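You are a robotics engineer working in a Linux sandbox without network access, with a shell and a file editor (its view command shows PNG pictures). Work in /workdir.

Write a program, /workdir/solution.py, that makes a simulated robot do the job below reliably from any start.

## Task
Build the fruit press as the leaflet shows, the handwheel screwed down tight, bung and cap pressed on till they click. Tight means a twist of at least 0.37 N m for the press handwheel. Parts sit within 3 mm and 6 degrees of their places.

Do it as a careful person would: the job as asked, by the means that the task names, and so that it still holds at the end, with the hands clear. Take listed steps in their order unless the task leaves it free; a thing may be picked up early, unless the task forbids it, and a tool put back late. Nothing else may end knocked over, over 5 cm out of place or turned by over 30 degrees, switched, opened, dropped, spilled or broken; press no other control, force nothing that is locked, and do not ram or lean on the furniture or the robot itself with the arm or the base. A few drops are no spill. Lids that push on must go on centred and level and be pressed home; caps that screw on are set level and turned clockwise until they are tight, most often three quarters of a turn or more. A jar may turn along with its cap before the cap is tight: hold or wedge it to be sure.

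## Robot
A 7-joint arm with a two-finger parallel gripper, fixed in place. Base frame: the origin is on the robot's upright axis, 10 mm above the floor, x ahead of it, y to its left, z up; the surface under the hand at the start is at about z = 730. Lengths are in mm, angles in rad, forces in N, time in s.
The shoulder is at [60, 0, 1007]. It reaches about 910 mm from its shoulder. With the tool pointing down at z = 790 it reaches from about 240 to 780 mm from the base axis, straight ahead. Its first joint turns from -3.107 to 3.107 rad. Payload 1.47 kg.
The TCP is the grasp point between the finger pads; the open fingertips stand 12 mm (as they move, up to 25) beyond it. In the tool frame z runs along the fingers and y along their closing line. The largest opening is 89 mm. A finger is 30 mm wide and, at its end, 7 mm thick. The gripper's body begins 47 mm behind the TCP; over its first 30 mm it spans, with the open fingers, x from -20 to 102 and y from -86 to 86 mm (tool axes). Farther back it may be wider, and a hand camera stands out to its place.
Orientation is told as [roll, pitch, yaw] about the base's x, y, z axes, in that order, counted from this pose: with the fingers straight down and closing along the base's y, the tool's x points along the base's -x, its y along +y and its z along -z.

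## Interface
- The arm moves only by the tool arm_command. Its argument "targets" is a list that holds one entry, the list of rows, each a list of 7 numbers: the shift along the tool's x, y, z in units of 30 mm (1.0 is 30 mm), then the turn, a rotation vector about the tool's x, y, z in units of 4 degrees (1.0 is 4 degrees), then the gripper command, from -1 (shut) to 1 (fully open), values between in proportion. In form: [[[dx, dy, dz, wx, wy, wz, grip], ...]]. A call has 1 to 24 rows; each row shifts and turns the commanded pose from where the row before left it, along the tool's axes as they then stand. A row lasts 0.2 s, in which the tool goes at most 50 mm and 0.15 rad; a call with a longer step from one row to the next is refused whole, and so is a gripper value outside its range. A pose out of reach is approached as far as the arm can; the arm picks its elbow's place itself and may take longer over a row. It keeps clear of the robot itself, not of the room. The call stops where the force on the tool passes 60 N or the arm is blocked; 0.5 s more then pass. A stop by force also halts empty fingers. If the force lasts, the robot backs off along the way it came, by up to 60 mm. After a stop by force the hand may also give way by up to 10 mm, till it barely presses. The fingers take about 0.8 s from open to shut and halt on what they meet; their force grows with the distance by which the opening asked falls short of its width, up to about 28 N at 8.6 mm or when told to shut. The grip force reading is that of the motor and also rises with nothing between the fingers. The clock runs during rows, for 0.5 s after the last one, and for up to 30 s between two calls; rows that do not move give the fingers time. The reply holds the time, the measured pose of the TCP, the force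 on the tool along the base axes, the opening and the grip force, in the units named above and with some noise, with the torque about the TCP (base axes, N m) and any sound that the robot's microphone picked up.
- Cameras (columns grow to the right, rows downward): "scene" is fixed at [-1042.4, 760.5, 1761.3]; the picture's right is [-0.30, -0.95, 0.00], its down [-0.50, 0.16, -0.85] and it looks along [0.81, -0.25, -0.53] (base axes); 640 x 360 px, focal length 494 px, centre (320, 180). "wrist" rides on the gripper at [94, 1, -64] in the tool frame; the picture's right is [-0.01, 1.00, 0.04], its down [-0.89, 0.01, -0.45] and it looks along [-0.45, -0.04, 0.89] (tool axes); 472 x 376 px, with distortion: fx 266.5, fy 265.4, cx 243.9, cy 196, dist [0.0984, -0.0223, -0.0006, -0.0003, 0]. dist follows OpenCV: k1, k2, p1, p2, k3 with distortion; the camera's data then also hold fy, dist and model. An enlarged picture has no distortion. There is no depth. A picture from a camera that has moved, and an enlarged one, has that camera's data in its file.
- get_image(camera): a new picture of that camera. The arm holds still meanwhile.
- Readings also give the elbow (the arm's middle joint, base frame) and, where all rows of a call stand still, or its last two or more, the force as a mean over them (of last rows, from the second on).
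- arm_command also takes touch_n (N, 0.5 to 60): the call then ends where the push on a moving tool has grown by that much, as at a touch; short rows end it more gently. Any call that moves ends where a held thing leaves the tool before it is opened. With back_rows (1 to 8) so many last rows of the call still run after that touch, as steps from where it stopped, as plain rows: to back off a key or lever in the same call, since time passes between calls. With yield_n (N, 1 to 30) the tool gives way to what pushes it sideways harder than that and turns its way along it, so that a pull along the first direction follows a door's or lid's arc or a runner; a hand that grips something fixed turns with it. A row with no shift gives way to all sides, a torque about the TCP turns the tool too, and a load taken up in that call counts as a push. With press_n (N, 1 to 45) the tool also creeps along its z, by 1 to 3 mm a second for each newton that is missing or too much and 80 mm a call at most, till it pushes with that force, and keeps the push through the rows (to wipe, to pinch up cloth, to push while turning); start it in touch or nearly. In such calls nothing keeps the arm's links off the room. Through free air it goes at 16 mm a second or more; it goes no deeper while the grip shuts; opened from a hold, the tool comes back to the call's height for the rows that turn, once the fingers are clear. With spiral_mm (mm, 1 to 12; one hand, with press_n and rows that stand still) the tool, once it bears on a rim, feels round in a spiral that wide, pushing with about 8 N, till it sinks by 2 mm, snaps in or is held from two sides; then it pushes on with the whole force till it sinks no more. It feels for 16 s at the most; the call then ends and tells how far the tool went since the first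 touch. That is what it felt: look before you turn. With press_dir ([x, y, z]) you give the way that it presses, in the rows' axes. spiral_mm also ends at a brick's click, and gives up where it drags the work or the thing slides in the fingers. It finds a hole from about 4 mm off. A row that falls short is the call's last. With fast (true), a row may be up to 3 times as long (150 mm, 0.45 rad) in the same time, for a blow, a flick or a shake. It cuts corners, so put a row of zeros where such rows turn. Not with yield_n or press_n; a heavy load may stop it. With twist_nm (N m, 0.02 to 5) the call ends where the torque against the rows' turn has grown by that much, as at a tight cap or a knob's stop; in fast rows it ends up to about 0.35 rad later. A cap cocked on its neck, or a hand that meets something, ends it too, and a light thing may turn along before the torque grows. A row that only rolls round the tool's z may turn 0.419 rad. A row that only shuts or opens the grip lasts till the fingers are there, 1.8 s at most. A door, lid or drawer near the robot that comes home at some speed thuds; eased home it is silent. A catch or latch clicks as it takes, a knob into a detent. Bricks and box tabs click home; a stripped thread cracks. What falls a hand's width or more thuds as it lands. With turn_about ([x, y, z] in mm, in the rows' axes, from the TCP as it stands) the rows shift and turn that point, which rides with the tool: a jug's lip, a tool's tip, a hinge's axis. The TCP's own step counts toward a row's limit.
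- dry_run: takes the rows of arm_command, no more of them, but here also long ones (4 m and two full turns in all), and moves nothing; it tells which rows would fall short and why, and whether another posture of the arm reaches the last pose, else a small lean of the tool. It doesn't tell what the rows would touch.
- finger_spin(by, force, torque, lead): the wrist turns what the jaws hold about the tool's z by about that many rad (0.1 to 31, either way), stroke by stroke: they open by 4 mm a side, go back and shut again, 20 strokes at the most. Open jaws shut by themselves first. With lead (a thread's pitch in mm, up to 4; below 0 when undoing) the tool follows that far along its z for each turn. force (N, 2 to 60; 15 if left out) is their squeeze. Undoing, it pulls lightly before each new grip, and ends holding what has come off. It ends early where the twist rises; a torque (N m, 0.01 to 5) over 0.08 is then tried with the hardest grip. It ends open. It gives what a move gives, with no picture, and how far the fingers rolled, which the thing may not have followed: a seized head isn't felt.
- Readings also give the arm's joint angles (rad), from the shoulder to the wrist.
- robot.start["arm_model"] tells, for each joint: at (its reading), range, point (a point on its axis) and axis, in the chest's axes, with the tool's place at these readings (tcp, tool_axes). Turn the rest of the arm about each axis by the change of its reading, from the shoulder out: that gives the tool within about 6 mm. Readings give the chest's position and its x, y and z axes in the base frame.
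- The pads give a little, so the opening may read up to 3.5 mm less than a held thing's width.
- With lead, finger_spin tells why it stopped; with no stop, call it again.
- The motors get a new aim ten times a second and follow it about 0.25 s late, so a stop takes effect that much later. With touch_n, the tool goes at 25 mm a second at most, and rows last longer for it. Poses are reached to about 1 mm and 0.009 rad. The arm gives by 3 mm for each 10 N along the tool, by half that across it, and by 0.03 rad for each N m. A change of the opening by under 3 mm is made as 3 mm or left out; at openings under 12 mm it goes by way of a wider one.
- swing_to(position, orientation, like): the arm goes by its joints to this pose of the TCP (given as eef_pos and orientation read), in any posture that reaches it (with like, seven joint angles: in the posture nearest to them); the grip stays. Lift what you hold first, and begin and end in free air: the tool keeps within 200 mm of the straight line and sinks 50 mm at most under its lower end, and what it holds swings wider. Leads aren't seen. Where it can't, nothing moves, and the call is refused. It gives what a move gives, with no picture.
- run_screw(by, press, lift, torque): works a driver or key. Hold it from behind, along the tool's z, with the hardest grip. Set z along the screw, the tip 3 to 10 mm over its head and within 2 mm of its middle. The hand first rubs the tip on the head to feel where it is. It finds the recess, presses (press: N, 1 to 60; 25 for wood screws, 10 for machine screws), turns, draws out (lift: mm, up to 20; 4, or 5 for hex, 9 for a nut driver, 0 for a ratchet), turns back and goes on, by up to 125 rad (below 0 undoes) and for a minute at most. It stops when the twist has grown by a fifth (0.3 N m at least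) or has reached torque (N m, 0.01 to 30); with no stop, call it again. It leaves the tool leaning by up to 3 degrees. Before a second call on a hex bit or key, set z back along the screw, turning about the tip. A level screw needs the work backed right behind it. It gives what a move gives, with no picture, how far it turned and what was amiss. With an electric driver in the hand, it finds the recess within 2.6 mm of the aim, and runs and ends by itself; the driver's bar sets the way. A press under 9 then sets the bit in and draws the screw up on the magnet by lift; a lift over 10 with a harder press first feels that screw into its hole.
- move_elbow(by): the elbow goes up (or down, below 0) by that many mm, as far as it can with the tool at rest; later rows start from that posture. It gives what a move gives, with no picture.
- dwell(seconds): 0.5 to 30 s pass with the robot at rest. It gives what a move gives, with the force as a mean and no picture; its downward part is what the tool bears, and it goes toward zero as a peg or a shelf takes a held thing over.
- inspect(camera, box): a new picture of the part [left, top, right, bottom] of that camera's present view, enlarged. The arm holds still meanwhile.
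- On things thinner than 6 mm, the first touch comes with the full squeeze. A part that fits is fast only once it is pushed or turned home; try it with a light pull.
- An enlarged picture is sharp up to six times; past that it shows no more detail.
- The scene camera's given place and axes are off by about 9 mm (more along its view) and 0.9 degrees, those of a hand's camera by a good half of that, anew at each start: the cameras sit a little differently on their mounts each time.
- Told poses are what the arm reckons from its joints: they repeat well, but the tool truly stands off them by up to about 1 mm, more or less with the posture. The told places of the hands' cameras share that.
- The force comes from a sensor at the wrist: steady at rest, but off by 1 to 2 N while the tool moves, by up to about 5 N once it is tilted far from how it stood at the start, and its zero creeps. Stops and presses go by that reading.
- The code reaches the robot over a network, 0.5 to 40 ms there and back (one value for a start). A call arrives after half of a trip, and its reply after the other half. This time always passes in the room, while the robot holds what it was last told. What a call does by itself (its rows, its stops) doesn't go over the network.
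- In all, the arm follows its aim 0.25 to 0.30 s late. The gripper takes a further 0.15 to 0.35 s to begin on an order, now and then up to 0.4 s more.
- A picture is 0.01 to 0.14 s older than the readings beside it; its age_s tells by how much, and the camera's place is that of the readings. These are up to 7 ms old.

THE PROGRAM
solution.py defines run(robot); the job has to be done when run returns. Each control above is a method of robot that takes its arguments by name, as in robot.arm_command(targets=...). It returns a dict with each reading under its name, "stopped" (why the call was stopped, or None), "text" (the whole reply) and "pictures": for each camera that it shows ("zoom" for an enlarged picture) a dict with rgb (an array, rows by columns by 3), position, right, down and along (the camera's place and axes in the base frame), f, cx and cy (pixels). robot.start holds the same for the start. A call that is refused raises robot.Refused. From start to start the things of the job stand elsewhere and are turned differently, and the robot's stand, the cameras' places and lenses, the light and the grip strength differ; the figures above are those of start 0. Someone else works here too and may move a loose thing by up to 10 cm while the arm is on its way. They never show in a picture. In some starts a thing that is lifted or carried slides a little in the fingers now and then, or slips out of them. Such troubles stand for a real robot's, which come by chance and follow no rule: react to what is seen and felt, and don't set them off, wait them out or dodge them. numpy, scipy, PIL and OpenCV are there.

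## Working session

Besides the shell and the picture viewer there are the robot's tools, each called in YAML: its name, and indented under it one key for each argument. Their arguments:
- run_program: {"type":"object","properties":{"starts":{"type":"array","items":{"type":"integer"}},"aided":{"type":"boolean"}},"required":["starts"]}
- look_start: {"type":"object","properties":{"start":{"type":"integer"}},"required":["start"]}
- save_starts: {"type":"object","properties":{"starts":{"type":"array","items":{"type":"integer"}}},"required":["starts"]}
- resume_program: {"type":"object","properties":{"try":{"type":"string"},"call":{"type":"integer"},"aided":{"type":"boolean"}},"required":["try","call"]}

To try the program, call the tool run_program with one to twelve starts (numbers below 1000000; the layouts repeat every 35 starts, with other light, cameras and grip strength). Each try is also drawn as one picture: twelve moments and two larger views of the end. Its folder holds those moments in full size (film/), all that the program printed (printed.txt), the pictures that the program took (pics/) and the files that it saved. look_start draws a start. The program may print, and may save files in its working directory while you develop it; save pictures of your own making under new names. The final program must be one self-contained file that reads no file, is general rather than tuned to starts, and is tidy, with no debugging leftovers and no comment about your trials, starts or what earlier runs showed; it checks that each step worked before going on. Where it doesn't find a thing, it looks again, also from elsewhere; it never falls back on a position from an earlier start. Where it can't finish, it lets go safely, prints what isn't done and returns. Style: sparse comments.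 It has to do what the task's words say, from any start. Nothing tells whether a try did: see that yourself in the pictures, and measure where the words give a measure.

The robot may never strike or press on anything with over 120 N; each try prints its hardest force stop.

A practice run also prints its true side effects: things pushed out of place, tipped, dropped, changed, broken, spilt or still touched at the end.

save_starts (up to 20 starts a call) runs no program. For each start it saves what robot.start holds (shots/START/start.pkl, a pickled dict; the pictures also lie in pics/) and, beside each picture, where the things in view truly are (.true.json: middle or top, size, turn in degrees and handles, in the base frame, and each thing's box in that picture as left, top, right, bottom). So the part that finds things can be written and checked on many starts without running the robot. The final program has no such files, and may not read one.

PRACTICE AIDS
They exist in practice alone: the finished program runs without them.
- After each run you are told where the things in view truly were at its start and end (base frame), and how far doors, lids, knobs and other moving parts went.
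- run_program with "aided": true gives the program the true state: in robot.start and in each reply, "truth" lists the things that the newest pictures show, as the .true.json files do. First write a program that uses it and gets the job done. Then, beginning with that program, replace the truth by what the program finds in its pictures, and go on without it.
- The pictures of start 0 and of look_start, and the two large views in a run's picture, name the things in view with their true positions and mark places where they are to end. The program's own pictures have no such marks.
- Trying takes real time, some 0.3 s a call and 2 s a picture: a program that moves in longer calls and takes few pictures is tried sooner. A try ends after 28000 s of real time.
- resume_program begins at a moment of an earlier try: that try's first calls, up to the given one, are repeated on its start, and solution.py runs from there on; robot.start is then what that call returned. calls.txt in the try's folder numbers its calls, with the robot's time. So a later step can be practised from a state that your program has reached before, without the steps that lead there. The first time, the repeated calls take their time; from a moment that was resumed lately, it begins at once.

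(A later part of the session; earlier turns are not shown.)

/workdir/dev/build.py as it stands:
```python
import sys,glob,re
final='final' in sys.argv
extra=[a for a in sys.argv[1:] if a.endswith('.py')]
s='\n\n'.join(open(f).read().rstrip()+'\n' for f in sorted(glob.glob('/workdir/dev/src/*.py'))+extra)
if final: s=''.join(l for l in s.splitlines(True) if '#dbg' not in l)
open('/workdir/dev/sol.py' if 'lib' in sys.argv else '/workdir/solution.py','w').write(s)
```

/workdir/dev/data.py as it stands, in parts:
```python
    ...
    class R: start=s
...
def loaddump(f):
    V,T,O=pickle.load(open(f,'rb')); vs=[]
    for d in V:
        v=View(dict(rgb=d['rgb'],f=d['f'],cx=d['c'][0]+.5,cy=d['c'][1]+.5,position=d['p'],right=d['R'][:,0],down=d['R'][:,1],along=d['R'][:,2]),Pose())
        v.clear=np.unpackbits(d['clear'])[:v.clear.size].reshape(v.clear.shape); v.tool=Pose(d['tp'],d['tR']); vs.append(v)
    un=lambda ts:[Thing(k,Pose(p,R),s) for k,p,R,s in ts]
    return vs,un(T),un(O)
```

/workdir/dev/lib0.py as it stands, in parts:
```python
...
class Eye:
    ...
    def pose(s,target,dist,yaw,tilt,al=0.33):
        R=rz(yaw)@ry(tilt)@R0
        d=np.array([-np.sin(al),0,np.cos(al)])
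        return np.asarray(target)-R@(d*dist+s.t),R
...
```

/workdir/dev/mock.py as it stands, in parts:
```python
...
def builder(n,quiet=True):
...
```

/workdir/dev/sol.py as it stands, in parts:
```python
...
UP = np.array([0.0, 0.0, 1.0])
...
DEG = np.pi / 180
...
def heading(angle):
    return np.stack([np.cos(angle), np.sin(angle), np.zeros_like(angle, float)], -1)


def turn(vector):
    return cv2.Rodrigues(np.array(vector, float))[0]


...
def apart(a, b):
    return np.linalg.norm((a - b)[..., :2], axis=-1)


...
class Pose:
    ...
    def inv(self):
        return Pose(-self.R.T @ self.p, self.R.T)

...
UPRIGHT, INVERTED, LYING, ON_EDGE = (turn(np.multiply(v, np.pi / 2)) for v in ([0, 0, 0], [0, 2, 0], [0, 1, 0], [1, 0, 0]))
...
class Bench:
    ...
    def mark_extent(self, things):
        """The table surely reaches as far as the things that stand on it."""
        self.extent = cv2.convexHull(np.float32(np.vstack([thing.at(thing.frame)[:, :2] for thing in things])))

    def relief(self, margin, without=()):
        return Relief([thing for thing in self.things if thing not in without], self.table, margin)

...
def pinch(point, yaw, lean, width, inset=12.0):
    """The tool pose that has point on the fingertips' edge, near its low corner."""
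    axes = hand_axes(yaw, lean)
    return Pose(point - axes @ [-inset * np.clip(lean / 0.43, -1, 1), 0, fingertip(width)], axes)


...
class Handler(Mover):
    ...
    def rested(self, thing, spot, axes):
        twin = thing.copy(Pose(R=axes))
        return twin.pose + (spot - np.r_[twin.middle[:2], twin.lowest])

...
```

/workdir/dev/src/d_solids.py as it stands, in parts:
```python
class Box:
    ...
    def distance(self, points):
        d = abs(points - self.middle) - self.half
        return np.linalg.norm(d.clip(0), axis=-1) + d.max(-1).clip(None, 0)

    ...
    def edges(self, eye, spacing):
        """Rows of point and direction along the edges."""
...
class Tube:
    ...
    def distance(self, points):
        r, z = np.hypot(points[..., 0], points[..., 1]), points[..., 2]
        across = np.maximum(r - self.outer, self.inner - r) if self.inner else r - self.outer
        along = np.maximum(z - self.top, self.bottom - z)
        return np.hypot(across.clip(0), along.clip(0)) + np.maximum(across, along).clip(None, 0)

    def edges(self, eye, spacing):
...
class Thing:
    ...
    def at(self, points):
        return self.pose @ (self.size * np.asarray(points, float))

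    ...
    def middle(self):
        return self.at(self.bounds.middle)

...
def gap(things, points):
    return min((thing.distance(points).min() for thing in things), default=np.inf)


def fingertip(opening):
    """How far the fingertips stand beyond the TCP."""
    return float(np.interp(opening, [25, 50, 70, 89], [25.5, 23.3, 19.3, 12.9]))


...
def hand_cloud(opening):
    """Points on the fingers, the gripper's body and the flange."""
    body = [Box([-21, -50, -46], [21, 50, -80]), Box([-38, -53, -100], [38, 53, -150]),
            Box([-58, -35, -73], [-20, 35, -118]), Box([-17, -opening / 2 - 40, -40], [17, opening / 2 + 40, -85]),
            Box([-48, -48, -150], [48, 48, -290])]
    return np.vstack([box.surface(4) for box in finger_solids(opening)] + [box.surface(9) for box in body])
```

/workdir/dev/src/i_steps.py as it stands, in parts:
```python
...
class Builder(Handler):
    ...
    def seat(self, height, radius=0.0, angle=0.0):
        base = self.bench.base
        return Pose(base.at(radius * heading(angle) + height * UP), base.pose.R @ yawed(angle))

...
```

```bash
cd /workdir; cat dev/src/i_steps.py dev/src/z_dbg.py
```

```text
PARTS = ("full rack", "hoop", "pressing plate", "block", "block", "handwheel", "thrust ring", "bung", "cap", "drain grid")
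ORDER = ("bung", "drain grid", *["stave"] * 10, "hoop", "pressing plate", "block", "block", "thrust ring", "handwheel", "cap")
STACK = (49, 109, 129, 149)
PITCH, WHEEL_SEAT, ROLL_LIMIT = 6.0, 157.0, 2.3
TIGHT, WIND_UP = 0.37, 8.5  # N m, and N m per rad once the handwheel bears
FAINT = 0.08
SLIDE = 10.0  # the most that a part may have slid in the fingers
PROBES = [radius * heading(2 * np.pi * np.arange(count) / count) for radius, count in ((0, 1), (0, 1), (1.4, 6), (2.8, 12))]


class Builder(Handler):
    def take_stock(self):
        """Finds every part, and has a closer look at those that show faintly."""
        bench, doubtful = self.bench, []
        edges = self.table_edges(self.size_up_base())
        for kind in PARTS:
            score, thing = bench.spot(kind, edges, RESTS.get(kind, [UPRIGHT])[0])
            print(kind, "%.2f" % score, thing.middle)  #dbg
            bench.things.append(thing)
            doubtful += [thing] * bool(score < FAINT and kind != "full rack")
        rack, = bench.all("full rack")
        bench.things.remove(rack)
        bench.things.append(Thing("rack", rack.pose, bench.size))
        bench.things += [Thing("stave", Pose(rack.at(slot), rack.pose.R), bench.size) for slot in RACK_SLOTS]
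        bench.mark_extent(thing for thing in bench.things if thing not in doubtful)
        for thing in doubtful:
            self.look_for(thing, thing.middle, neighbours=False)
        bench.mark_extent(bench.things)

    def seat(self, height, radius=0.0, angle=0.0):
        base = self.bench.base
        return Pose(base.at(radius * heading(angle) + height * UP), base.pose.R @ yawed(angle))

    def base_shift(self, view):
        """How the base shows in a view against where it is thought to be."""
        base, seen = self.bench.base, self.bench.base.copy()
        support = fit(seen, [view], freedom(level=1.5, height=0.3, yaw=0.004), (5, 2.5, 1.5), self.others(base))
        print("   base", "%.2f" % support, (seen.pose.p - base.pose.p) @ yawed(self.arm.pose.yaw), "%.2f" % (wrap(seen.pose.yaw - base.pose.yaw) / DEG))  #dbg
        dump("base", [view], [seen], self.others(base))  #dbg
        if support < 0.25:
            raise BaseMoved("the base does not show where it was")
        return seen.pose @ base.pose.inv()

    def find_base_again(self):
        bench, near = self.bench, self.seat(FLOOR).p
        views = [self.camera.zoom(near, 220) for _ in self.standpoints(near, 400, [(1.2, 0.3), (0, 0), (-1.2, 0.3)])]
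        bench.move_base(bench.find_base(views, reddest_disc(views, bench.table + 45)).pose @ bench.base.pose.inv())

    def line_up(self, goal, gap):
        """Hovers over a goal on the base, and returns the tool pose for it as the hand camera sees it."""
        self.go(goal @ self.hold.inv() + gap * UP)
        self.check_hold()
        return self.base_shift(self.camera.zoom(self.seat(60).p, 115)) @ goal @ self.hold.inv()

    def engage(self, mouth, depth, force, gap=14):
        """Feels the held part into, or onto, what begins at the pose mouth."""
        arm = self.arm
        for offsets in PROBES:
            tool, clear = self.line_up(mouth, gap), 12
            arm.follow([tool + gap * UP, tool + clear * UP], 14)
            for offset in offsets:
                arm.follow([tool + offset + clear * UP], 5)
                arm.feel(-(clear + depth) * UP, force, 1.5)
                print("   probe", offset, arm.pose.p[2] >= tool.p[2] - 0.6 * depth, (arm.pose.p - tool.p) @ yawed(tool.yaw), arm.force)  #dbg
                if arm.pose.p[2] < tool.p[2] - 0.6 * depth:
                    return
                clear = arm.pose.p[2] - tool.p[2] + 6
                arm.follow([tool + offset + clear * UP], 8)
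        raise Trouble(f"the {self.held.kind} would not go in")

    def set_on(self, mouth, depth):
        """Lowers the held part onto what begins at the pose mouth, and returns the tool pose for that."""
        arm = self.arm
        tool = self.line_up(mouth, 14)
        arm.follow([tool + 6 * UP], 5)
        arm.feel(-(6 + depth) * UP, 4.5, 1.2)
        print("   started", arm.pose.p - tool.p)  #dbg
        return tool

    def lower(self, height, force, beyond=8):
        """Lowers the held part till it bears, and returns how far its foot is above that height."""
        foot = lambda: (self.arm.pose @ self.hold).p[2] - height
        for extra in (0, 2, 5):
            if foot() < 8 or not self.arm.feel(-(foot() - 4) * UP, force + extra):
                self.arm.feel(-(foot() + beyond) * UP, force + extra, 1.5)
            print("   lower %.1f" % foot(), self.arm.force)  #dbg
            if foot() < 2.5:
                break
        return foot()

    def thread(self, thing, seat):
        """Slides a part down the spindle."""
        top = self.seat(SPINDLE_TOP)
        deepest = {"drain grid": top + -100 * UP, "pressing plate": seat + 6 * UP}.get(thing.kind, seat)
        goal = self.fetch(thing, turned(deepest, 24))
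        self.engage(Pose(top.p, goal.R), 6, 5)
        if self.lower(deepest.p[2], 6, 8 * (deepest is seat)) > SLIDE:
            raise Trouble(f"the {thing.kind} does not go down")
        self.let_go(Pose(seat.p, goal.R))

    def set_stave(self, thing, seat):
        goal = self.fetch(thing, turned(seat, 2), [self.bench.base, *self.bench.all("stave")])
        self.engage(goal + (SOCKET_TOP - FLOOR) * thing.size * UP, 7, 8, 88)
        if self.lower(seat.p[2], 5) > SLIDE:
            raise Trouble("the stave does not go down")
        self.let_go(goal)

    def set_hoop(self, thing, seat):
        """Lowers the hoop as far as the inner finger allows; it clings to the staves, so is not lifted again."""
        arm = self.arm
        goal = self.fetch(thing, turned(seat, 20), [self.bench.base, *self.bench.all("stave")])
        tool = self.line_up(Pose(self.seat(STAVE_TOP).p, goal.R), 10)
        arm.follow([tool + 3.5 * UP], 5)
        arm.feel(-(self.fingertip_height() - 1.5) * UP, 10, 1.5)
        print("   hoop released at %.1f" % self.fingertip_height(), arm.force)  #dbg
        self.let_go(goal, 14)

    def settle_hoop(self, thing, seat):
        for force in (15, 15, 25, 35):
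            level = self.press_hoop(force)
            self.centre_hoop()
            self.right_staves()
            if level and np.linalg.norm(self.hoop_offset()[0]) < 3 and self.centre_hoop():
                return
        raise Trouble(f"the {thing.kind} does not sit level and centred")

    def recheck_hoop(self, thing, seat):
        if np.linalg.norm(self.hoop_offset()[0]) > 1.9 and not self.centre_hoop():
            raise Trouble(f"the {thing.kind} has pushed the hoop off centre")

    def fingertip_height(self):
        return (self.arm.pose @ [0, 0, fingertip(0)] - self.seat(STAVE_TOP).p)[2]

    def press_flange(self, point, force):
        """Bears on the hoop with the shut fingers."""
        self.go(pinch(point + 24 * UP, azimuth(point), 0, 0), 0)
        self.arm.feel(-25 * UP, 2, 1.5)
        print("   touch %.1f" % self.fingertip_height(), end="")  #dbg
        self.arm.press(force)

    def press_hoop(self, force):
        """Presses on four sides, and tells whether the hoop is down."""
        centre, heights = self.seat(STAVE_TOP).p, []
        for angle in azimuth(centre) + np.array([0, 2, 1, 3]) * np.pi / 2:
            self.press_flange(centre + 61 * self.bench.size * heading(angle), force)
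            self.arm.ease()
            heights.append(self.fingertip_height())
            self.arm.follow([self.arm.aim + 10 * UP], 4)
        print("   pressed", np.array(heights))  #dbg
        return np.ptp(heights) < 1.5 and np.mean(heights) < 5

    def centre_hoop(self):
        """Nudges the hoop to the middle from outside, and tells whether it is there."""
        arm = self.arm
        for beyond in (1, 1.4, 2, 2.5, 2.5):
            offset, centre = self.hoop_offset()
            if np.linalg.norm(offset) < 1.3:
                return True
            out = unit(offset)
            yaw = azimuth(centre) + wrap(2 * (np.arctan2(out[1], out[0]) - azimuth(centre))) / 2
            start = pinch(centre - 5 * UP + (69 * self.bench.size + 15 + 12) * out, yaw, 0, 0)
            self.go(start + 30 * UP, 0)
            arm.feel(-30 * UP, 3)
            touched = arm.feel(-(12 + beyond) * out, 9, 1.2)
            print("   nudge", touched, arm.force)  #dbg
            arm.follow([start], 4)
        return np.linalg.norm(self.hoop_offset()[0]) < 2.3

    def right_staves(self):
        """Squeezes each stave against the hoop, which brings back any that leans inward."""
        arm, bench, width = self.arm, self.bench, 16.5 * self.bench.size
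        reliefs = self.graded_reliefs(bench.all("stave") + bench.all("hoop"))
        for angle in np.arange(10) * np.pi / 5:
            spot = self.seat(STAVE_TOP - 8, 60.5, angle)
            poses = [pinch(spot.p, spot.yaw + side * np.pi / 2, lean * DEG, width) for side in (-1, 1) for lean in (30, 38)]
            pose = min(poses, key=lambda pose: self.awkwardness(pose, [width + 24], reliefs))
            self.go(pose + 24 * UP, width + 24)
            if arm.feel(-24 * UP, 4, 3) and arm.pose.p[2] > pose.p[2] + 4:
                raise Trouble("the fingers do not get over the hoop")
            arm.jaws(width)
            print("   pinch %.1f" % (arm.width - width), arm.force @ spot.R)  #dbg
            arm.jaws(width + 18)
            arm.follow([pose + 24 * UP], 6)

    def hoop_offset(self):
        """How far the hoop is from the base's middle, and that middle."""
        for _ in self.standpoints(self.seat(HOOP_SEAT).p, 250, [(0, 0), (1.5, 0), (-1.5, 0)]):
            seat = self.base_shift(self.camera.zoom(self.seat(60).p, 115)) @ self.seat(HOOP_SEAT)
            hoop, views = Thing("hoop", seat, self.bench.size), [self.camera.zoom(seat.p, 85)]
            support = fit(hoop, views, freedom(level=2, height=0.5, growth=0.01), (8, 4, 1.5))
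            print("   hoop %.2f" % support, hoop.pose.p - seat.p)  #dbg
            dump("peek", views, self.bench.all("stave") + [hoop], self.bench.things)  #dbg
            if support > 0.22:
                return (hoop.pose.p - seat.p) * [1, 1, 0], seat.p
        raise Missing("the hoop does not show on the staves")

    def start_fit(self, thing, seat):
        """Sets the bung or the cap on its seat, as far as the pads can push it."""
        arm = self.arm
        goal = self.fetch(thing, turned(seat, 24))
        arm.heard = ""
        tool = self.set_on(goal + 9.5 * thing.size * UP, 4)
        arm.press(15, 10)
        print(arm.pose.p - tool.p, arm.force)  #dbg
        arm.ease()
        self.let_go(tool @ self.hold + (arm.pose.p - tool.p) * UP)

    def press_home(self, thing, seat):
        """Presses on a part's top with the shut fingers until it snaps in."""
        arm, top = self.arm, thing.at(2 * thing.bounds.middle)
        reliefs = self.graded_reliefs([thing])
        pose = min((pinch(top, yaw, 0, 0) for yaw in np.arange(0, 360, 10) * DEG),
                   key=lambda pose: self.awkwardness(pose + -4 * UP, [0], reliefs))
        self.go(pose + 12 * UP, 0)
        if not arm.feel(-22 * UP, 3, 1.5):
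            raise Missing(f"the {thing.kind} is not on its seat")
        print("   top %.1f" % ((arm.pose.p[2] - 25.5 - self.bench.base.pose.p[2]) / thing.size), end=" ")  #dbg
        for force in range(15, 50, 5):
            arm.press(force, 6)
            print(force, arm.pose.p - pose.p, end=" ")  #dbg
            if "snap" in arm.heard:
                break
        else:
            arm.feel(-5 * UP, 12, 0.5)
        arm.ease()
        thing.pose += (arm.pose.p - pose.p) * UP
        print("top %.1f" % ((arm.pose.p[2] - 25.5 - self.bench.base.pose.p[2]) / thing.size))  #dbg
        arm.follow([arm.aim + 12 * UP], 4)
        if "snap" not in arm.heard:
            raise Missing(f"the {thing.kind} does not snap in")

    def start_wheel(self, thing, seat):
        """Turns the wheel onto the spindle until the thread holds it."""
        arm = self.arm
        goal = self.fetch(thing, turned(seat, 24))
        for _ in range(3):
            tool = self.set_on(Pose(self.seat(SPINDLE_TOP).p, goal.R), 4)
            arm.press(3)
            thing.pose = tool @ self.hold + (arm.pose.p - tool.p) * UP
            self.turn_wheel(min(1.5, ROLL_LIMIT + 0.5 - arm.reply["joint angles"][6]), 0.1, 0.2)
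            if arm.pose.p[2] < tool.p[2] - 4 or arm.feel(5 * UP, 3, 1):
                return self.let_go(thing.pose, 14)
        raise Trouble("the handwheel does not take the thread")

    def screw_wheel(self, thing, seat):
        axis = thing.pose.p
        self.feel_wheel(thing)
        self.fetch(thing, [thing.pose])
        thing.pose += (axis - thing.pose.p) * [1, 1, 0]
        try:
            self.regrip_wheel()
            self.screw_down(thing)
            self.tighten_wheel()
        finally:
            self.let_go(thing.pose, 22)

    def feel_wheel(self, wheel):
        """Finds the wheel's height on the spindle by touch."""
        arm, yaw = self.arm, azimuth(wheel.pose.p)
        pose = pinch(wheel.at([0, 0, 18]) + 23 * heading(yaw + np.pi / 2), yaw, 0, 0)
        self.go(pose + 9 * UP, 0)
        if not arm.feel((self.seat(WHEEL_SEAT - 15).p - wheel.pose.p) * UP, 2, 1.5):
            raise Missing("the handwheel is not on the spindle")
        wheel.pose += (arm.pose.p - pose.p) * UP
        print("   felt", arm.pose.p - pose.p, "%.1f" % ((wheel.pose.p[2] - self.bench.base.pose.p[2]) / wheel.size))  #dbg
        arm.follow([arm.aim + 10 * UP], 4)

    def turn_wheel(self, angle, pace, twist):
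        """Turns the held wheel clockwise by pace a row, and tells whether the twist stopped it."""
        arm, wheel = self.arm, self.held
        start, lead = arm.pose, PITCH * wheel.size / (2 * np.pi)
        screwed = lambda a: Pose(wheel.pose.p - lead * a * UP, yawed(-a)) @ Pose(-wheel.pose.p)
        rows = arm.rows([screwed(a) @ arm.aim for a in np.linspace(0, angle, int(angle / pace) + 2)[1:]], 30, 0.145)
        why = arm.send(rows, press_n=2, twist_nm=twist)
        arm.resync_loaded()
        done = angle / 2 + wrap(start.yaw - arm.pose.yaw - angle / 2)
        wheel.pose = screwed(done) @ wheel.pose
        if start.p[2] - arm.pose.p[2] < lead * done - 1.5:
            wheel.pose += UP * (lead * done - start.p[2] + arm.pose.p[2])
        print("   turn %.0f" % (done / DEG), "%.1f" % ((wheel.pose.p[2] - self.bench.base.pose.p[2]) / wheel.size), (arm.pose @ self.hold).p - wheel.pose.p, arm.force, arm.reply["moment"][2])  #dbg
        return bool(why)

    def regrip_wheel(self):
        """Opens, rolls back by as many knobs as the wrist allows and shuts again."""
        arm, wheel = self.arm, self.held
        grasp = next(grasps(wheel))
        arm.jaws(grasp.width + 22)
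        knobs = int((arm.reply["joint angles"][6] + ROLL_LIMIT) / (np.pi / 3))
        first = round(wrap(arm.pose.yaw - (wheel.pose @ grasp.tool).yaw) / (np.pi / 3))
        poses = [wheel.pose @ Pose(R=yawed((first + k) * np.pi / 3)) @ grasp.tool for k in range(knobs + 1)]
        arm.follow(poses)
        arm.follow(poses[-1:])
        self.idle_twist = arm.twist
        arm.jaws(0)
        self.hold = poses[-1].inv() @ wheel.pose
        print("   regrip %.1f" % (arm.width - grasp.width), arm.pose.p - poses[-1].p, arm.force)  #dbg

    def screw_down(self, wheel):
        """Runs the wheel down its thread, the last of the way slowly, until it bears."""
        arm, seat = self.arm, self.seat(WHEEL_SEAT).p[2]
        for _ in range(16):
            if arm.reply["joint angles"][6] > ROLL_LIMIT - 0.7:
                self.regrip_wheel()
            room = ROLL_LIMIT - arm.reply["joint angles"][6]
            free = (wheel.pose.p[2] - seat - 1.5) / (PITCH * wheel.size) * 2 * np.pi
            stiff = self.turn_wheel(min(free, room), 0.14, 0.2) if free > 0.2 else self.turn_wheel(room, 0.02, 0.18)
            if stiff and free < 2:
                return
        raise Trouble("the handwheel does not run down")

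    def tighten_wheel(self):
        """Turns on briskly till the twist holds, bearing down so that the base keeps its grip on the table."""
        arm = self.arm
        for force in (10, 14, 18):
            width, twists = arm.width, [0, 0, 0]
            arm.press(force)
            z = arm.pose.p[2]  #dbg
            for _ in range(8):
                arm.press(force, 1, np.clip((TIGHT + 0.3 - twists[-1]) / WIND_UP, 0.2 * DEG, 3.5 * DEG))
                twists = twists[1:] + [arm.twist - self.idle_twist]
                print("%.2f/%.1f/%.0fN/%.1f" % (twists[-1], arm.width - width, arm.force[2], arm.pose.p[2] - z), end=" ")  #dbg
                if np.median(twists) > TIGHT + 0.13 or arm.width > width + 1.5:
                    break
            print("tight", arm.reply["t"])  #dbg
            arm.ease()
            self.held.pose = Pose(self.held.pose.p, yawed((arm.pose @ self.hold).yaw + (arm.width - width) / 21))
            if np.median(twists) > TIGHT + 0.06:
                return
            self.regrip_wheel()
        raise Trouble("the handwheel does not get tight")

    def sits_at(self, thing, seat):
        play = 8 if thing.kind == "hoop" else 2.5
        return apart(thing.pose.p, seat.p) < play and thing.pose.tilt < 0.2 and thing.pose.p[2] < seat.p[2] + 3 * play

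    def trade_stave(self, thing):
        """Goes on with a stave from the rack instead, which may make room round one that is hemmed in."""
        distance = lambda stave: apart(stave.middle, self.seat(0).p)
        loose = [stave for stave in self.bench.all("stave") if distance(stave) > 110]
        if thing in loose and len(loose) > 1:
            spare = min((stave for stave in loose if stave is not thing), key=distance)
            thing.pose, spare.pose = spare.pose, thing.pose

    def fit_part(self, thing, where, place, finish=None):
        """Places a part and makes it fast, setting about it anew after a mishap."""
        placed, mishap, last_seen = False, None, None
        for _ in range(9):
            try:
                if self.held:
                    self.put_aside()
                if isinstance(mishap, OutOfReach):
                    self.go_neutral()
                if isinstance(mishap, BaseMoved):
                    self.find_base_again()
                seat = self.seat(*where)
                if last_seen is not None:
                    self.look_for(thing, last_seen, [seat])
                    placed, last_seen = self.sits_at(thing, seat), None
                if not placed:
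                    place(thing, seat)
                    placed = True
                return finish and finish(thing, seat)
            except Lost:
                raise
            except Trouble as trouble:
                print(f"{thing.kind}: {trouble}")
                if isinstance(trouble, OutOfReach) and isinstance(mishap, OutOfReach) and not self.held:
                    self.trade_stave(thing)
                mishap = trouble
                if isinstance(trouble, Dropped):
                    self.held, last_seen = None, self.arm.pose @ self.hold @ thing.bounds.middle
                elif last_seen is None and (isinstance(trouble, Missing) or not (placed or self.held)):
                    last_seen = thing.middle
        raise mishap

    def steps(self):
        """For each part in the leaflet's order: the part, its seat, how it is placed and how it is made fast."""
        parts = self.bench.all
        yield parts("bung")[0], (DRAIN_TOP - 9, DRAIN_RADIUS), self.start_fit, self.press_home
        yield parts("drain grid")[0], (FLOOR,), self.thread
        for k, stave in enumerate(sorted(parts("stave"), key=lambda stave: apart(stave.middle, self.seat(0).p))):
            yield stave, (FLOOR, SOCKET_RADIUS, k * np.pi / 5), self.set_stave
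        yield parts("hoop")[0], (HOOP_SEAT,), self.set_hoop, self.settle_hoop
        yield parts("pressing plate")[0], (STACK[0],), self.thread, self.recheck_hoop
        for part, height in zip(parts("block") + parts("thrust ring"), STACK[1:]):
            yield part, (height,), self.thread
        yield parts("handwheel")[0], (SPINDLE_TOP - 8,), self.start_wheel, self.screw_wheel
        yield parts("cap")[0], (SPINDLE_TOP - 10,), self.start_fit, self.press_home

    def stand_clear(self):
        """Puts down whatever is held, and takes the hand up and away."""
        if self.held:
            try:
                self.put_aside()
            except Trouble:
                self.arm.feel(-400 * UP, 3)
                self.let_go(self.arm.pose @ self.hold)
        self.go_neutral()


def run(robot):
    builder, undone = Builder(robot), list(ORDER)
    try:
        builder.take_stock()
        for step in builder.steps():
            print(step[0].kind.split()[-1], builder.arm.reply["t"]); save_state(builder, "s%02d.pkl" % (len(ORDER) - len(undone)))  #dbg
            builder.fit_part(*step)
            undone.pop(0)
    except (Trouble, robot.Refused) as trouble:
        print(f"Stopped: {trouble}. Not fitted: {', '.join(undone)}.")
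    final_report(builder)  #dbg
    try:
        builder.stand_clear()
    except (Trouble, robot.Refused) as trouble:
        print(f"The hand could not be taken clear: {trouble}.")
    print(" " * 2900)  #dbg
import pickle, time, traceback  #dbg
DUMPS = []  #dbg
def dump(tag, views, things, others=()):  #dbg
    pack = lambda ts: [(t.kind, t.pose.p, t.pose.R, t.size) for t in ts]  #dbg
    DUMPS.append(tag); pickle.dump(([dict(rgb=v.rgb, f=v.f, c=v.centre, p=v.camera.p, R=v.camera.R, clear=np.packbits(v.clear), tp=v.tool.p, tR=v.tool.R) for v in views], pack(things), pack(others)), open("d%03d_%s_%s.pkl" % (len(DUMPS), tag, things[0].kind.replace(" ", "")), "wb"))  #dbg
def save_state(b, name):  #dbg
    pickle.dump(([(t.kind, t.pose.p, t.pose.R, t.size) for t in b.bench.things], b.bench.table, b.bench.extent, b.camera.correction.p, b.camera.correction.R, b.camera.lens, b.camera.told_mount.p, b.camera.told_mount.R), open(name, "wb"))  #dbg
def load_state(robot, name):  #dbg
    T, table, extent, cp, cR, lens, mp, mR = pickle.load(open(name, "rb")); robot.start["pictures"] = {"wrist": lens}  #dbg
    b = Builder(robot); B = b.bench; B.things = [Thing(k, Pose(p, R), s) for k, p, R, s in T]; B.base = B.things[0]; B.size = B.base.size; B.table = table; B.extent = extent  #dbg
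    b.camera.correction = Pose(cp, cR); b.camera.told_mount = Pose(mp, mR); b.arm.grip = b.arm.width / 44.5 - 1; return b  #dbg
def final_report(b):  #dbg
    if b.held or not b.bench.base: return  #dbg
    c = b.seat(123).p  #dbg
    try: [dump("end", [b.camera.zoom(c, 110)], b.bench.things) for _ in b.standpoints(c, 300, [(1.6, .4), (0, 0)])]; print("END", b.seat(0).p, b.bench.size, b.bench.base.pose.yaw / DEG)  #dbg
    except Trouble as t: print("report", t)  #dbg
```

```bash
cd /workdir; r=runs/056_start59; ls $r | tail -30; grep -n "" $r/printed.txt | sed -n '/^[0-9]*:ring/,$p' | cut -c1-200 | head -40; cat dev/dv.py; cat dev/m2.py; cat dev/m3.py; cat dev/mock.py
```

```text
d072_look_thrustring.pkl
d073_near_thrustring.pkl
d074_look_thrustring.pkl
d075_near_thrustring.pkl
d076_look_thrustring.pkl
d077_near_thrustring.pkl
d078_end_base.pkl
d079_end_base.pkl
film
film.png
pics
printed.txt
s00.pkl
s01.pkl
s02.pkl
s03.pkl
s04.pkl
s05.pkl
s06.pkl
s07.pkl
s08.pkl
s09.pkl
s10.pkl
s11.pkl
s12.pkl
s13.pkl
s14.pkl
s15.pkl
s16.pkl
solution.py
179:ring 825.7
180:   plan 6.5 [ -1.1 422.2 779.5  -0.5  -0.2  -0.5] [ -1.1 576.  931.4   0.9   0.4  -0.3]
181:   check thrust ring 0.60 [ 1.2 -0.6 -0.2] yaw 0.0 tilt 0.0 s 0.992 
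182:   grip w 34.3 of 34.7 [-0.   0.2 -0.3] [-0.9  0.   0.6]
183:   untwist [-2.955, -0.398, 2.053, 2.752, 0.021, -0.192, 0.752]
184:   STOPPED 843.2 stopped in row 5: the held thing left the tool; the commanded pose is now the measured one [ 285.6 -418.8 1018.2] ['engage', 'line_up', 'go', 'follow', 'send']
185:   heard thud 843.2
186:thrust ring: it slipped out of the fingers
187:   identify ['0.05', '0.44', '0.46', '0.45', '0.25', '0.45', '0.01', '0.05'] []
188:   identify ['0.47', '0.47', '0.10', '0.47', '0.15', '0.47', '0.47'] []
189:   look_for thrust ring 0.47 [ 293.8 -432.3  793.1] [  8.8 -14.   24.5] tilt 30 low 32.4
190:thrust ring: the hand cannot get at the thrust ring
191:   untwist [-1.049, 0.086, -0.108, 1.957, 0.182, 1.115, 1.408]
192:   identify ['0.45', '0.25', '0.45', '0.45', '0.28', '0.44', '0.45', '0.06'] []
193:   identify ['0.48', '0.46', '0.18', '0.46', '0.09', '0.48', '0.46'] []
194:   look_for thrust ring 0.48 [ 294.  -432.3  792.8] [ 0.2 -0.  24.2] tilt 151 low 32.2
195:thrust ring: the hand cannot get at the thrust ring
196:   untwist [-1.131, 0.086, -0.021, 1.957, 0.171, 1.112, 1.415]
197:   identify ['0.46', '0.45', '0.23', '0.25', '0.46', '0.45', '0.46', '0.08'] []
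198:   identify ['0.47', '0.46', '0.16', '0.46', '0.46', '0.10', '0.46'] []
199:   look_for thrust ring 0.47 [ 293.9 -432.3  793.1] [-0.  -0.  24.5] tilt 29 low 32.5
200:thrust ring: the hand cannot get at the thrust ring
201:   untwist [-1.112, 0.087, -0.042, 1.955, 0.171, 1.115, 1.417]
202:   identify ['0.45', '0.45', '0.22', '0.45', '0.28', '0.45', '0.45', '0.06'] []
203:   identify ['0.46', '0.47', '0.06', '0.47', '0.14', '0.46', '0.41'] []
204:   look_for thrust ring 0.47 [ 293.8 -432.3  793.2] [-0.2  0.  24.6] tilt 30 low 32.5
205:thrust ring: the hand cannot get at the thrust ring
206:   untwist [-1.112, 0.087, -0.04, 1.948, 0.169, 1.119, 1.421]
207:   identify ['0.22', '0.46', '0.47', '0.46', '0.27', '0.46', '0.46', '0.06'] []
208:   identify ['0.19', '0.47', '0.48', '0.47', '0.09', '0.47', '0.48'] []
209:   look_for thrust ring 0.48 [ 294.  -432.4  793.1] [ 0.2 -0.2 24.4] tilt 27 low 32.9
210:thrust ring: the hand cannot get at the thrust ring
211:   untwist [-1.11, 0.089, -0.04, 1.948, 0.168, 1.115, 1.419]
212:   identify ['0.45', '0.28', '0.45', '0.21', '0.45', '0.46', '0.45', '0.08'] []
213:   identify ['0.08', '0.10', '0.47', '0.47', '0.47', '0.48', '0.46'] []
214:   look_for thrust ring 0.48 [ 294.  -432.2  793. ] [ 0.   0.2 24.4] tilt 29 low 32.4
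215:thrust ring: the hand cannot get at the thrust ring
216:   untwist [-1.114, 0.086, -0.04, 1.957, 0.173, 1.114, 1.417]
217:   identify ['0.44', '0.23', '0.43', '0.44', '0.24', '0.43', '0.44', '0.07'] []
218:   identify ['0.46', '0.46', '0.09', '0.07', '0.46', '0.47', '0.46'] []
# dv.py run cols scale pattern...
from data import *
ims=[];L=[]
for pat in sys.argv[4:]:
    for f in sorted(glob.glob(f'/workdir/runs/{sys.argv[1]}/d*{pat}*.pkl')):
        V,T,O=loaddump(f)
        for v in V:
            v.rgb=v.rgb.copy(); v.rgb[...,2][v.clear==0]|=64
            ims.append(overlay(v,T,float(sys.argv[3]),O)); L.append(f.split('/')[-1][:-4])
grid(ims,int(sys.argv[2]),labels=L)
import sys; sys.path.insert(0,'/workdir/dev')
from mock import *
def one(f):
  n=int(f.split('start')[1].split('/')[0]); b,r=builder(0); B=b.bench; t0=time.time()
  V,T,O=pickle.load(open(f[:-6]+'.pkl','rb')); S=sorted(glob.glob(os.path.dirname(f)+'/s[0-9]*.pkl'))
  if not O: O=pickle.load(open(S[-1],'rb'))[0]
  O=[Thing(k,Pose(p,R),s) for k,p,R,s in O]; t=Thing(T[0][0],Pose(*pickle.load(open(f,'rb'))),T[0][3])
  B.things=O+[t]; B.base=O[0]; B.size=t.size; B.table=O[0].pose.p[2]; B.mark_extent(O); b.look_for=lambda *a:None
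  wf=[]; sol.print=lambda *a,**k: wf.append(a[1]) if 'work_free' in str(a[0]) else None
  try:
    if t.kind=='stave': b.fetch(t,turned(b.seat(FLOOR,SOCKET_RADIUS,-.63),2),[B.base,*B.all('stave')])
    else: b.fetch(t,turned(b.seat(SPINDLE_TOP),24))
    e=''
  except Trouble as x: e='FAIL '+str(x)
  print(f[8:-6].replace('_drop','').replace('_start','/'),len(r.takes),['%.0f/%.1f'%(g.width,g.cost) for k,g in r.takes[:-1]],*wf,e,'%.0fs'%(time.time()-t0),flush=True)
import multiprocessing as mp
cv2.setNumThreads(1)
with mp.Pool(2) as p: p.map(one,[f for p in sys.argv[1:] for f in sorted(glob.glob('../runs/%s*.found'%p))],1)
import sys; sys.path.insert(0,'/workdir/dev')
from mock import *
def one(a):
  n,kind,rest,yaw=a; b,r=builder(n); B=b.bench; t0=time.time(); t=B.all(kind)[0]
  t.pose=b.rested(t,np.r_[t.middle[:2],B.table],yawed(yaw)@rest); b.look_for=lambda th,*a:setattr(th,'pose',b.rested(th,np.r_[th.middle[:2],B.table],UPRIGHT) if th.pose.tilt<1.1 else B.settled(th.copy(),[],[]).pose)
  try:
    b.fetch(t,turned(b.seat(SPINDLE_TOP),24)); e=''
  except Trouble as x: e='FAIL '+str(x)
  print(n,kind,int(rest[2,2].round()),yaw,len(r.takes),['%.0f/%.1f/%.0f'%(g.width,g.cost,np.arccos(-g.tool.R[2,2])/DEG) for k,g in r.takes[:-1]],e,'%.0fs'%(time.time()-t0),flush=True)
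import multiprocessing as mp
cv2.setNumThreads(1)
A=[(21,'block',LYING,1),(21,'thrust ring',LYING,1),(21,'drain grid',turn([0,2.75,0]),1),(22,'drain grid',turn([0,2.75,0]),2)]
with mp.Pool(2) as p: p.map(one,A,1)
from data import *
import sol
class Fake:
    class Refused(Exception): pass
    def __init__(s,n):
        s.start=pickle.load(open(f'/workdir/shots/{n}/start.pkl','rb')); s.pose=Pose(s.start['eef_pos'],FINGERS_DOWN); s.w=89; s.t=0; s.calls=0; s.grab=0; s.b=None; s.worst=0
    def reply(s,stopped=None,heard=None):
        s.calls+=1
        return dict(t=round(s.t),eef_pos=s.pose.p.tolist(),orientation=Rotation.from_matrix(s.pose.R@FINGERS_DOWN).as_euler('xyz'),width=s.w,ft_force=[0,0,0],moment=[0,0,0],stopped=stopped,heard=heard,text='',**{'joint angles':[0]*7,'elbow':[100,0,1290]})
    def arm_command(s,targets,**o):
        assert 1<=len(targets[0])<=24
        for r in targets[0]:
            r=np.array(r); assert np.linalg.norm(r[:3])*30<=50 and (np.linalg.norm(r[3:6])*4*DEG<=.15 or not r[3:5].any()) and abs(r[6])<=1
            s.pose=s.pose@Pose(r[:3]*30,turn(r[3:6]*4*DEG)); s.t+=.2; s.w=max((r[6]+1)*44.5,s.grab if r[6]==-1 else 0)
            s.worst=max(s.worst,stretch(s.pose))
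            if 'touch_n' in o and s.b.held and ((s.pose@s.b.hold)@(s.b.held.frame*s.b.held.size))[:,2].min()<s.b.bench.table: return s.reply('as much as was asked')
        s.t+=.5; return s.reply(heard='click' if 'press_n' in o else None)
    def dry_run(s,targets): assert len(targets[0])<=24; s.calls+=1; return dict(text='')
    def swing_to(s,**k): return s.reply()
    def dwell(s,**k): return s.reply()
def builder(n,quiet=True):
    r=Fake(n); b=Builder(r); r.b=b; B=b.bench; T=loadfound(n)
    B.base=T[0]; B.size=B.base.size; B.table=T[1].pose.p[2]; rack=T[2]
    B.things=T[:2]+[Thing('rack',rack.pose,B.size)]+[Thing('stave',Pose(rack.at(q),rack.pose.R),B.size) for q in RACK_SLOTS]+T[3:]
    B.extent=cv2.convexHull(np.vstack([t.at(t.frame)[:,:2] for t in B.things]).astype(np.float32))
    az=azimuth(B.base.pose.p); r.pose=Pose(polar(az,500,1140),hand_axes(az)); b.arm.read(r.reply()); b.arm.resync()
    b.camera.zoom=lambda *a:None; sol.fit=lambda *a,**k:.5; sol.dump=lambda *a:None
    if quiet: sol.print=lambda *a,**k:None
    take=b.take
    def t2(thing,g): r.grab=g.width; take(thing,g); r.takes.append((thing.kind,g))
    b.take=t2; r.takes=[]
    return b,r
```

```bash
cd /workdir/dev; python3 build.py lib; python3 dv.py 056_start59 3 1 077_near
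```

```text
(no output)
```

View /tmp/z.png

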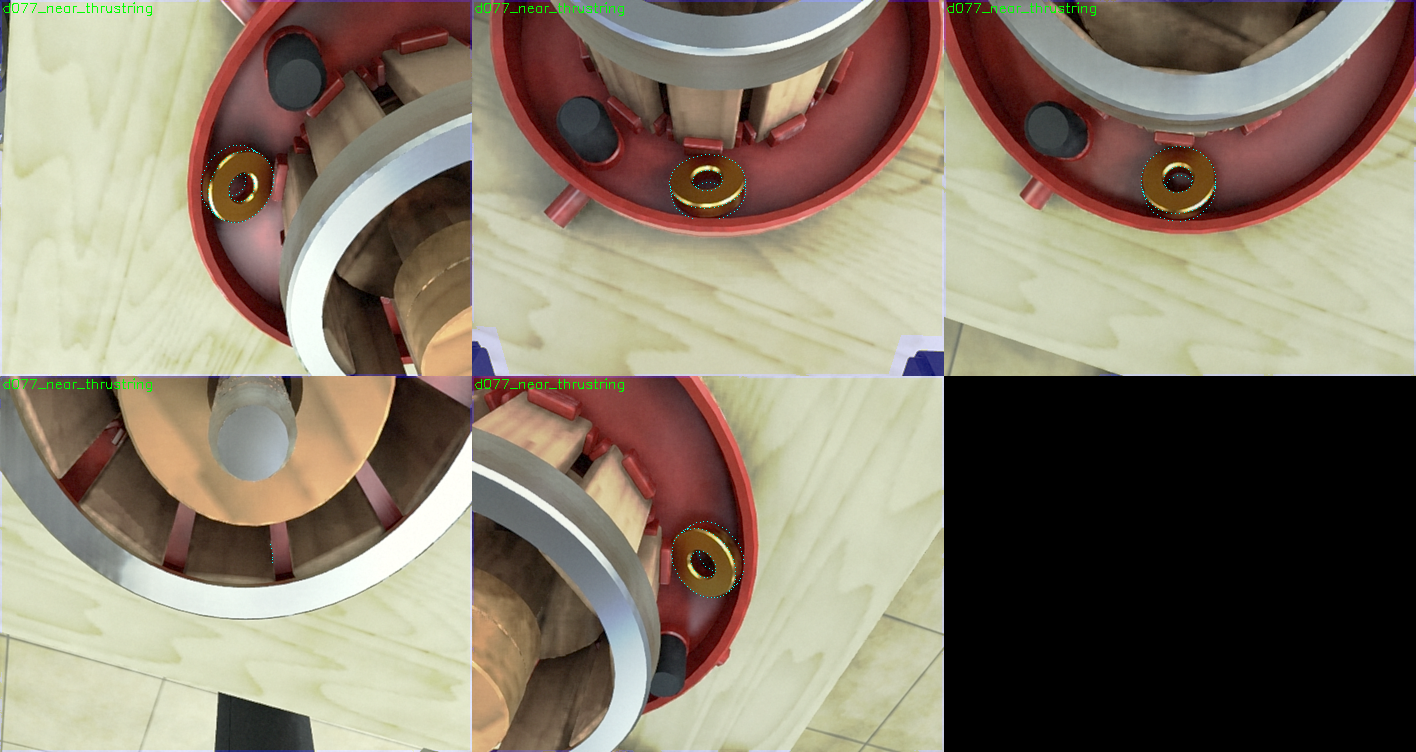

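```bash
cd /workdir/dev; cat > g1.py <<'EOF'
from mock import *
V,T,O=loaddump('../runs/056_start59/d077_near_thrustring.pkl')
b,r=builder(0); B=b.bench; ring=T[0]; B.base=O[0]; B.size=s=ring.size; B.table=O[0].pose.p[2]; B.mark_extent(O)
O=[o for o in O if apart(o.middle,B.base.pose.p)<110]
def case(kind,rest,rad,ang,z=34):
    t=Thing(kind,Pose(),s); seat=b.seat(z,rad,ang); t.pose=b.rested(t,seat.p,seat.R@rest); return t
a0=np.arctan2(*(B.base.pose.inv()@ring.middle)[1::-1]); a1=(round(a0/(np.pi/5))+.5)*np.pi/5
cases=dict(ring=ring,flat=case('thrust ring',UPRIGHT,82.5,a1),capup=case('cap',UPRIGHT,86,a0),caplt=case('cap',ON_EDGE,88,a0),caplr=case('cap',LYING,86,a0))
def grasp_of(thing,body,g):
    tool = Pose(g[:3], turn(g[5] * heading(g[3]))) @ pinch(0 * UP, g[3], g[4], 25, 15)
    x, y, z = (tool.inv() @ body).T
    inside = np.minimum(15 - abs(x), fingertip(25) - z)
    touched = np.flatnonzero((inside > 1.5) & (z > -10))
    if len(touched) < 20 or np.ptp(y[inside > -2]) > min(np.ptp(y[touched]) + 1, 70): return
    low, high = y[touched].min(), y[touched].max()
    a, c = (np.c_[x, z][touched[abs(y[touched] - end) < 0.7]].mean(0) for end in (low, high))
    skew = np.linalg.norm(a - c) / (high - low)
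    if skew < 0.7:
        tool = tool @ Pose([0, (low + high) / 2, fingertip(25) - fingertip(high - low)])
        return tool,high-low,skew
def one(a):
    name,mode=a; t=cases[name]; B.things=O+[t]; rel=B.relief(1,[t]); random=np.random.default_rng(0); t0=time.time()
    body = t.at(t.bounds.middle + t.bounds.half * random.uniform(-1, 1, (3000, 3)))
    body = np.vstack([body[t.distance(body) < 0]] + [t.at(solid.edges(UP, 1.0)[:, :3]) for solid in t.solids])
    G=np.c_[random.choice(body,8000),random.uniform([0, -0.6, -0.7], [2 * np.pi, 1, 0.7], (8000, 3))]
    near=[o for o in O if o.distance(t.middle[None])[0]<70]
    for sp in (1,.7,.5,.3,.2,.1):
        F=[]
        for g in G:
            q=grasp_of(t,body,g)
            if q:
                cl=q[0]@np.vstack([hand_cloud(round(q[1])),hand_cloud(round(q[1]+5)),b.camera_cloud])
                if mode: c=-gap(near,cl[cl[:,2]<B.table+135])
                else: c=(rel.at(cl)-cl[:,2]).clip(0,5).sum()
                F.append((c,g,q))
        F.sort(key=lambda e:e[0]); G=np.repeat([f[1] for f in F[:30]],50,0); G=G+random.normal(size=G.shape)*sp*[3,3,3,.15,.15,.15]
    c,g,q=F[0]; print(name,mode,'%.1f'%c,'lean %.0f bank %.0f w %.1f skew %.2f'%(g[4]/DEG,g[5]/DEG,q[1],q[2]),'%.0fs'%(time.time()-t0),flush=True)
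import multiprocessing as mp
cv2.setNumThreads(1)
with mp.Pool(2) as p: p.map(one,[(n,m) for n in cases for m in (0,1)],1)
EOF
python3 g1.py
```

```text
ring 0 0.0 lean 58 bank -1 w 33.8 skew 0.04 3s
flat 0 114.1 lean -11 bank 1 w 33.8 skew 0.10 3s
ring 1 -3.6 lean 45 bank 0 w 33.8 skew 0.06 36s
capup 0 0.0 lean 60 bank -0 w 22.0 skew 0.01 4s
flat 1 -1.1 lean -23 bank 2 w 33.7 skew 0.07 35s
caplt 0 0.0 lean 47 bank -8 w 19.3 skew 0.05 4s
capup 1 -5.0 lean 48 bank -0 w 21.8 skew 0.02 39s
caplr 0 0.0 lean -39 bank -1 w 21.2 skew 0.02 3s
caplt 1 -7.2 lean 54 bank -1 w 19.2 skew 0.06 40s
caplr 1 -3.3 lean 53 bank -3 w 20.1 skew 0.12 37s
```

```bash
cd /workdir; sed -n '/^ring/,/^handwheel/p' runs/056_start54/printed.txt | cut -c1-170 | head -40; echo ======; grep -n -B8 -A8 "cannot unwind" runs/056_start60/printed.txt | cut -c1-260; cat dev/e18.py; cat dev/ed.py
```

```text
ring 1045.0
   plan 3.8 [  0.4 504.1 764.5  -1.2   0.    0. ] [  0.7 523.  916.6   0.1   0.    0. ]
   check thrust ring 0.56 [-0.5  0.7 -0.1] yaw 0.0 tilt 0.0 s 0.996 
   grip w 34.0 of 34.7 [ 0.2 -0.5  0.6] [-0.6 -0.6  0.5]
   hold 0.44 foot [-1.1  0.1  0.1] turn [-0.   0.1  0. ] s 0.990
   base 0.52 [0.6 0.9 0.1] -0.02
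   probe [0. 0. 0.] True [-0.7  0.2 -3.5] [-0.6 -0.6  0.1]
   hold 0.55 foot [-0.9  0.1 -0.3] turn [0.  0.1 0. ] s 0.988
   base 0.50 [0.5 0.8 0.2] -0.02
   probe [0. 0. 0.] True [-0.9  0.2 -3. ] [-1.  -1.1  0.1]
   hold 0.56 foot [-0.1  0.2 -0.6] turn [0.  0.1 0. ] s 0.992
   base 0.49 [0.8 1.2 0.2] -0.04
   probe [1.4 0.  0. ] True [ 1.6 -0.7 -1. ] [-0.7 -1.   0.9]
   probe [0.7 1.2 0. ] True [ 1.6  0.4 -1.1] [-0.8 -1.1  0.8]
   probe [-0.7  1.2  0. ] True [ 0.6  1.3 -1.3] [-0.8 -0.7  1. ]
   probe [-1.4  0.   0. ] False [-1.4  0.1 -4. ] [-1.3 -2.6  2.8]
   lower 34.5 [-0.3 -0.9 -0.5]
   lower 34.7 [-0.6 -0.8 -0.4]
   lower 29.7 [-2.9 -3.4  1.4]
thrust ring: the thrust ring does not go down
   hold 0.41 foot [-2.2 -0.1  1.7] turn [-0.  0. -0.] s 0.992
   down [ 0.3 -0.1  4.6]
   plan 3.5 [  0.3 530.7 764.5  -0.    0.    0. ] [  0.7 523.  916.6   0.1   0.    0. ]
   check thrust ring 0.66 [ 4.   1.8 -0.4] yaw 0.0 tilt 0.0 s 0.997 
   grip w 34.4 of 34.7 [ 0.1  0.1 -0.1] [-0.6 -0.8  0.5]
   hold 0.56 foot [-0.9  0.2  1. ] turn [-0.  0.  0.] s 1.001
   base 0.50 [0.8 0.9 0.2] -0.02
   probe [0. 0. 0.] True [-0.7 -0.1 -2.4] [-0.7 -0.8 -0.1]
   hold 0.58 foot [0.1 0.1 0.1] turn [-0.  0.  0.] s 1.001
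   base 0.49 [0.6 0.9 0.2] -0.02
   probe [0. 0. 0.] False [-0.7 -0.2 -6.2] [-0.8 -0.8 -0.2]
   lower 1.6 [-0.7 -1.1  0.6]
handwheel 1142.2
======
92-stave 520.4
93-   plan 1.7 [  1.4 646.3 852.1  -0.6  -0.2  -0.4] [  0.7 481.7 878.2   0.    0.   -0.4]
94-   check stave 0.67 [-0.3  0.8  0.1] yaw 0.3 tilt 0.0 s 1.002 
95-   grip w 9.6 of 9.7 [ 0.2 -0.  -0.6] [ 0.8 -0.2 -0.6]
96-   untwist [-1.122, -0.62, 2.51, 1.815, 0.154, 0.471, 0.592]
97-   swing refused it found no way there; nothing moved
98-   unwind [ 0. -0.  0.  0. -0.  0.  0.]
99-   swing refused it found no way there; nothing moved
100:stave: the arm cannot unwind
101-   untwist [-0.661, -0.337, 1.99, 1.391, 0.035, 1.196, 0.473]
102-   swing refused it found no way there; nothing moved
103-   unwind [ 0. -0.  0.  0. -0.  0.  0.]
104-   hold 0.66 foot [ 0.3 -0.  -0.5] turn [-0.   1.1 -0. ] s 0.984
105-   down [ 0.  -0.2 -0.3]
106-   untwist [0.298, 0.23, -0.099, 2.089, -0.56, 0.764, 1.648]
107-   plan 1.7 [  0.1 527.2 846.   -1.1  -0.4  -0.2] [  0.7 481.7 878.2   0.    0.   -0.4]
108-   check stave 0.60 [ 0.2  0.7 -0.1] yaw 1.0 tilt 0.5 s 0.998 


def run(robot):
    b = Builder(robot); arm = b.arm
    b.take_stock(); B = b.bench
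    rnd = np.random.default_rng(int(abs(B.base.pose.p[0]) * 1000))
    S = list(b.steps()); line_up = b.line_up; todo = [0]
    def lu(goal, gap):
        if not todo[0]: return line_up(goal, gap)
        todo[0] = 0
        poses = b.route(goal @ b.hold.inv() + gap * UP, [arm.width])
        b.rise(poses[0].p[2] - arm.aim.p[2])
        rows = arm.rows(poses[1:], 34, 0.14)
        n = int(rnd.uniform(0.05, 1 if b.held.kind == "stave" else 0.8) * len(rows)) + 1
        rows = rows[:n]; arm.grip = min(1, (arm.width + 12) / 44.5 - 1)
        for r in rows[-3:]: r[6] = arm.grip
        print("DROP", b.held.kind, n)
        arm.send(rows); arm.resync()
        raise Dropped("practice drop")
    b.line_up = lu
    def aside(thing, seat):
        top = b.seat(SPINDLE_TOP); goal = b.fetch(thing, turned(top, 24))
        if todo[0]: lu(goal, 14)
        b.put_aside()
    k = rnd.integers(0, 4)
    plan = [(S[0], 1)] * int(rnd.random() < .5) + [(S[1], rnd.random() < .3)] + [(s, i >= k) for i, s in enumerate(S[2:5 + k])]
    plan += [((*S[i][:2], aside), 1) for i in rnd.permutation([12, 13, 13, 14, 16, 17])[:1]] + [(S[18], 1)]
    for i, (s, d) in enumerate(plan):
        todo[0] = d; print(s[0].kind.split()[-1], arm.reply["t"]); save_state(b, "s%02d.pkl" % i)
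        try:
            b.fit_part(*s)
            if d: print("RECOVERED", s[0].kind)
        except Trouble as t:
            print("FAILED", s[0].kind, t)
            if b.held: arm.jaws(60); b.held = None
            b.go_neutral()
    print(" " * 2900)
def sub(f,a,b):
    import glob
    p,=glob.glob('/workdir/dev/src/'+f+'*'); s=open(p).read(); assert s.count(a)==1,(f,a,s.count(a)); open(p,'w').write(s.replace(a,b))
def between(f,a,b):
    import glob
    s=open(glob.glob('/workdir/dev/src/'+f+'*')[0]).read(); return s[s.index(a):s.index(b) if b else None]
def replace(f,a,b,new): sub(f,between(f,a,b),new)
```

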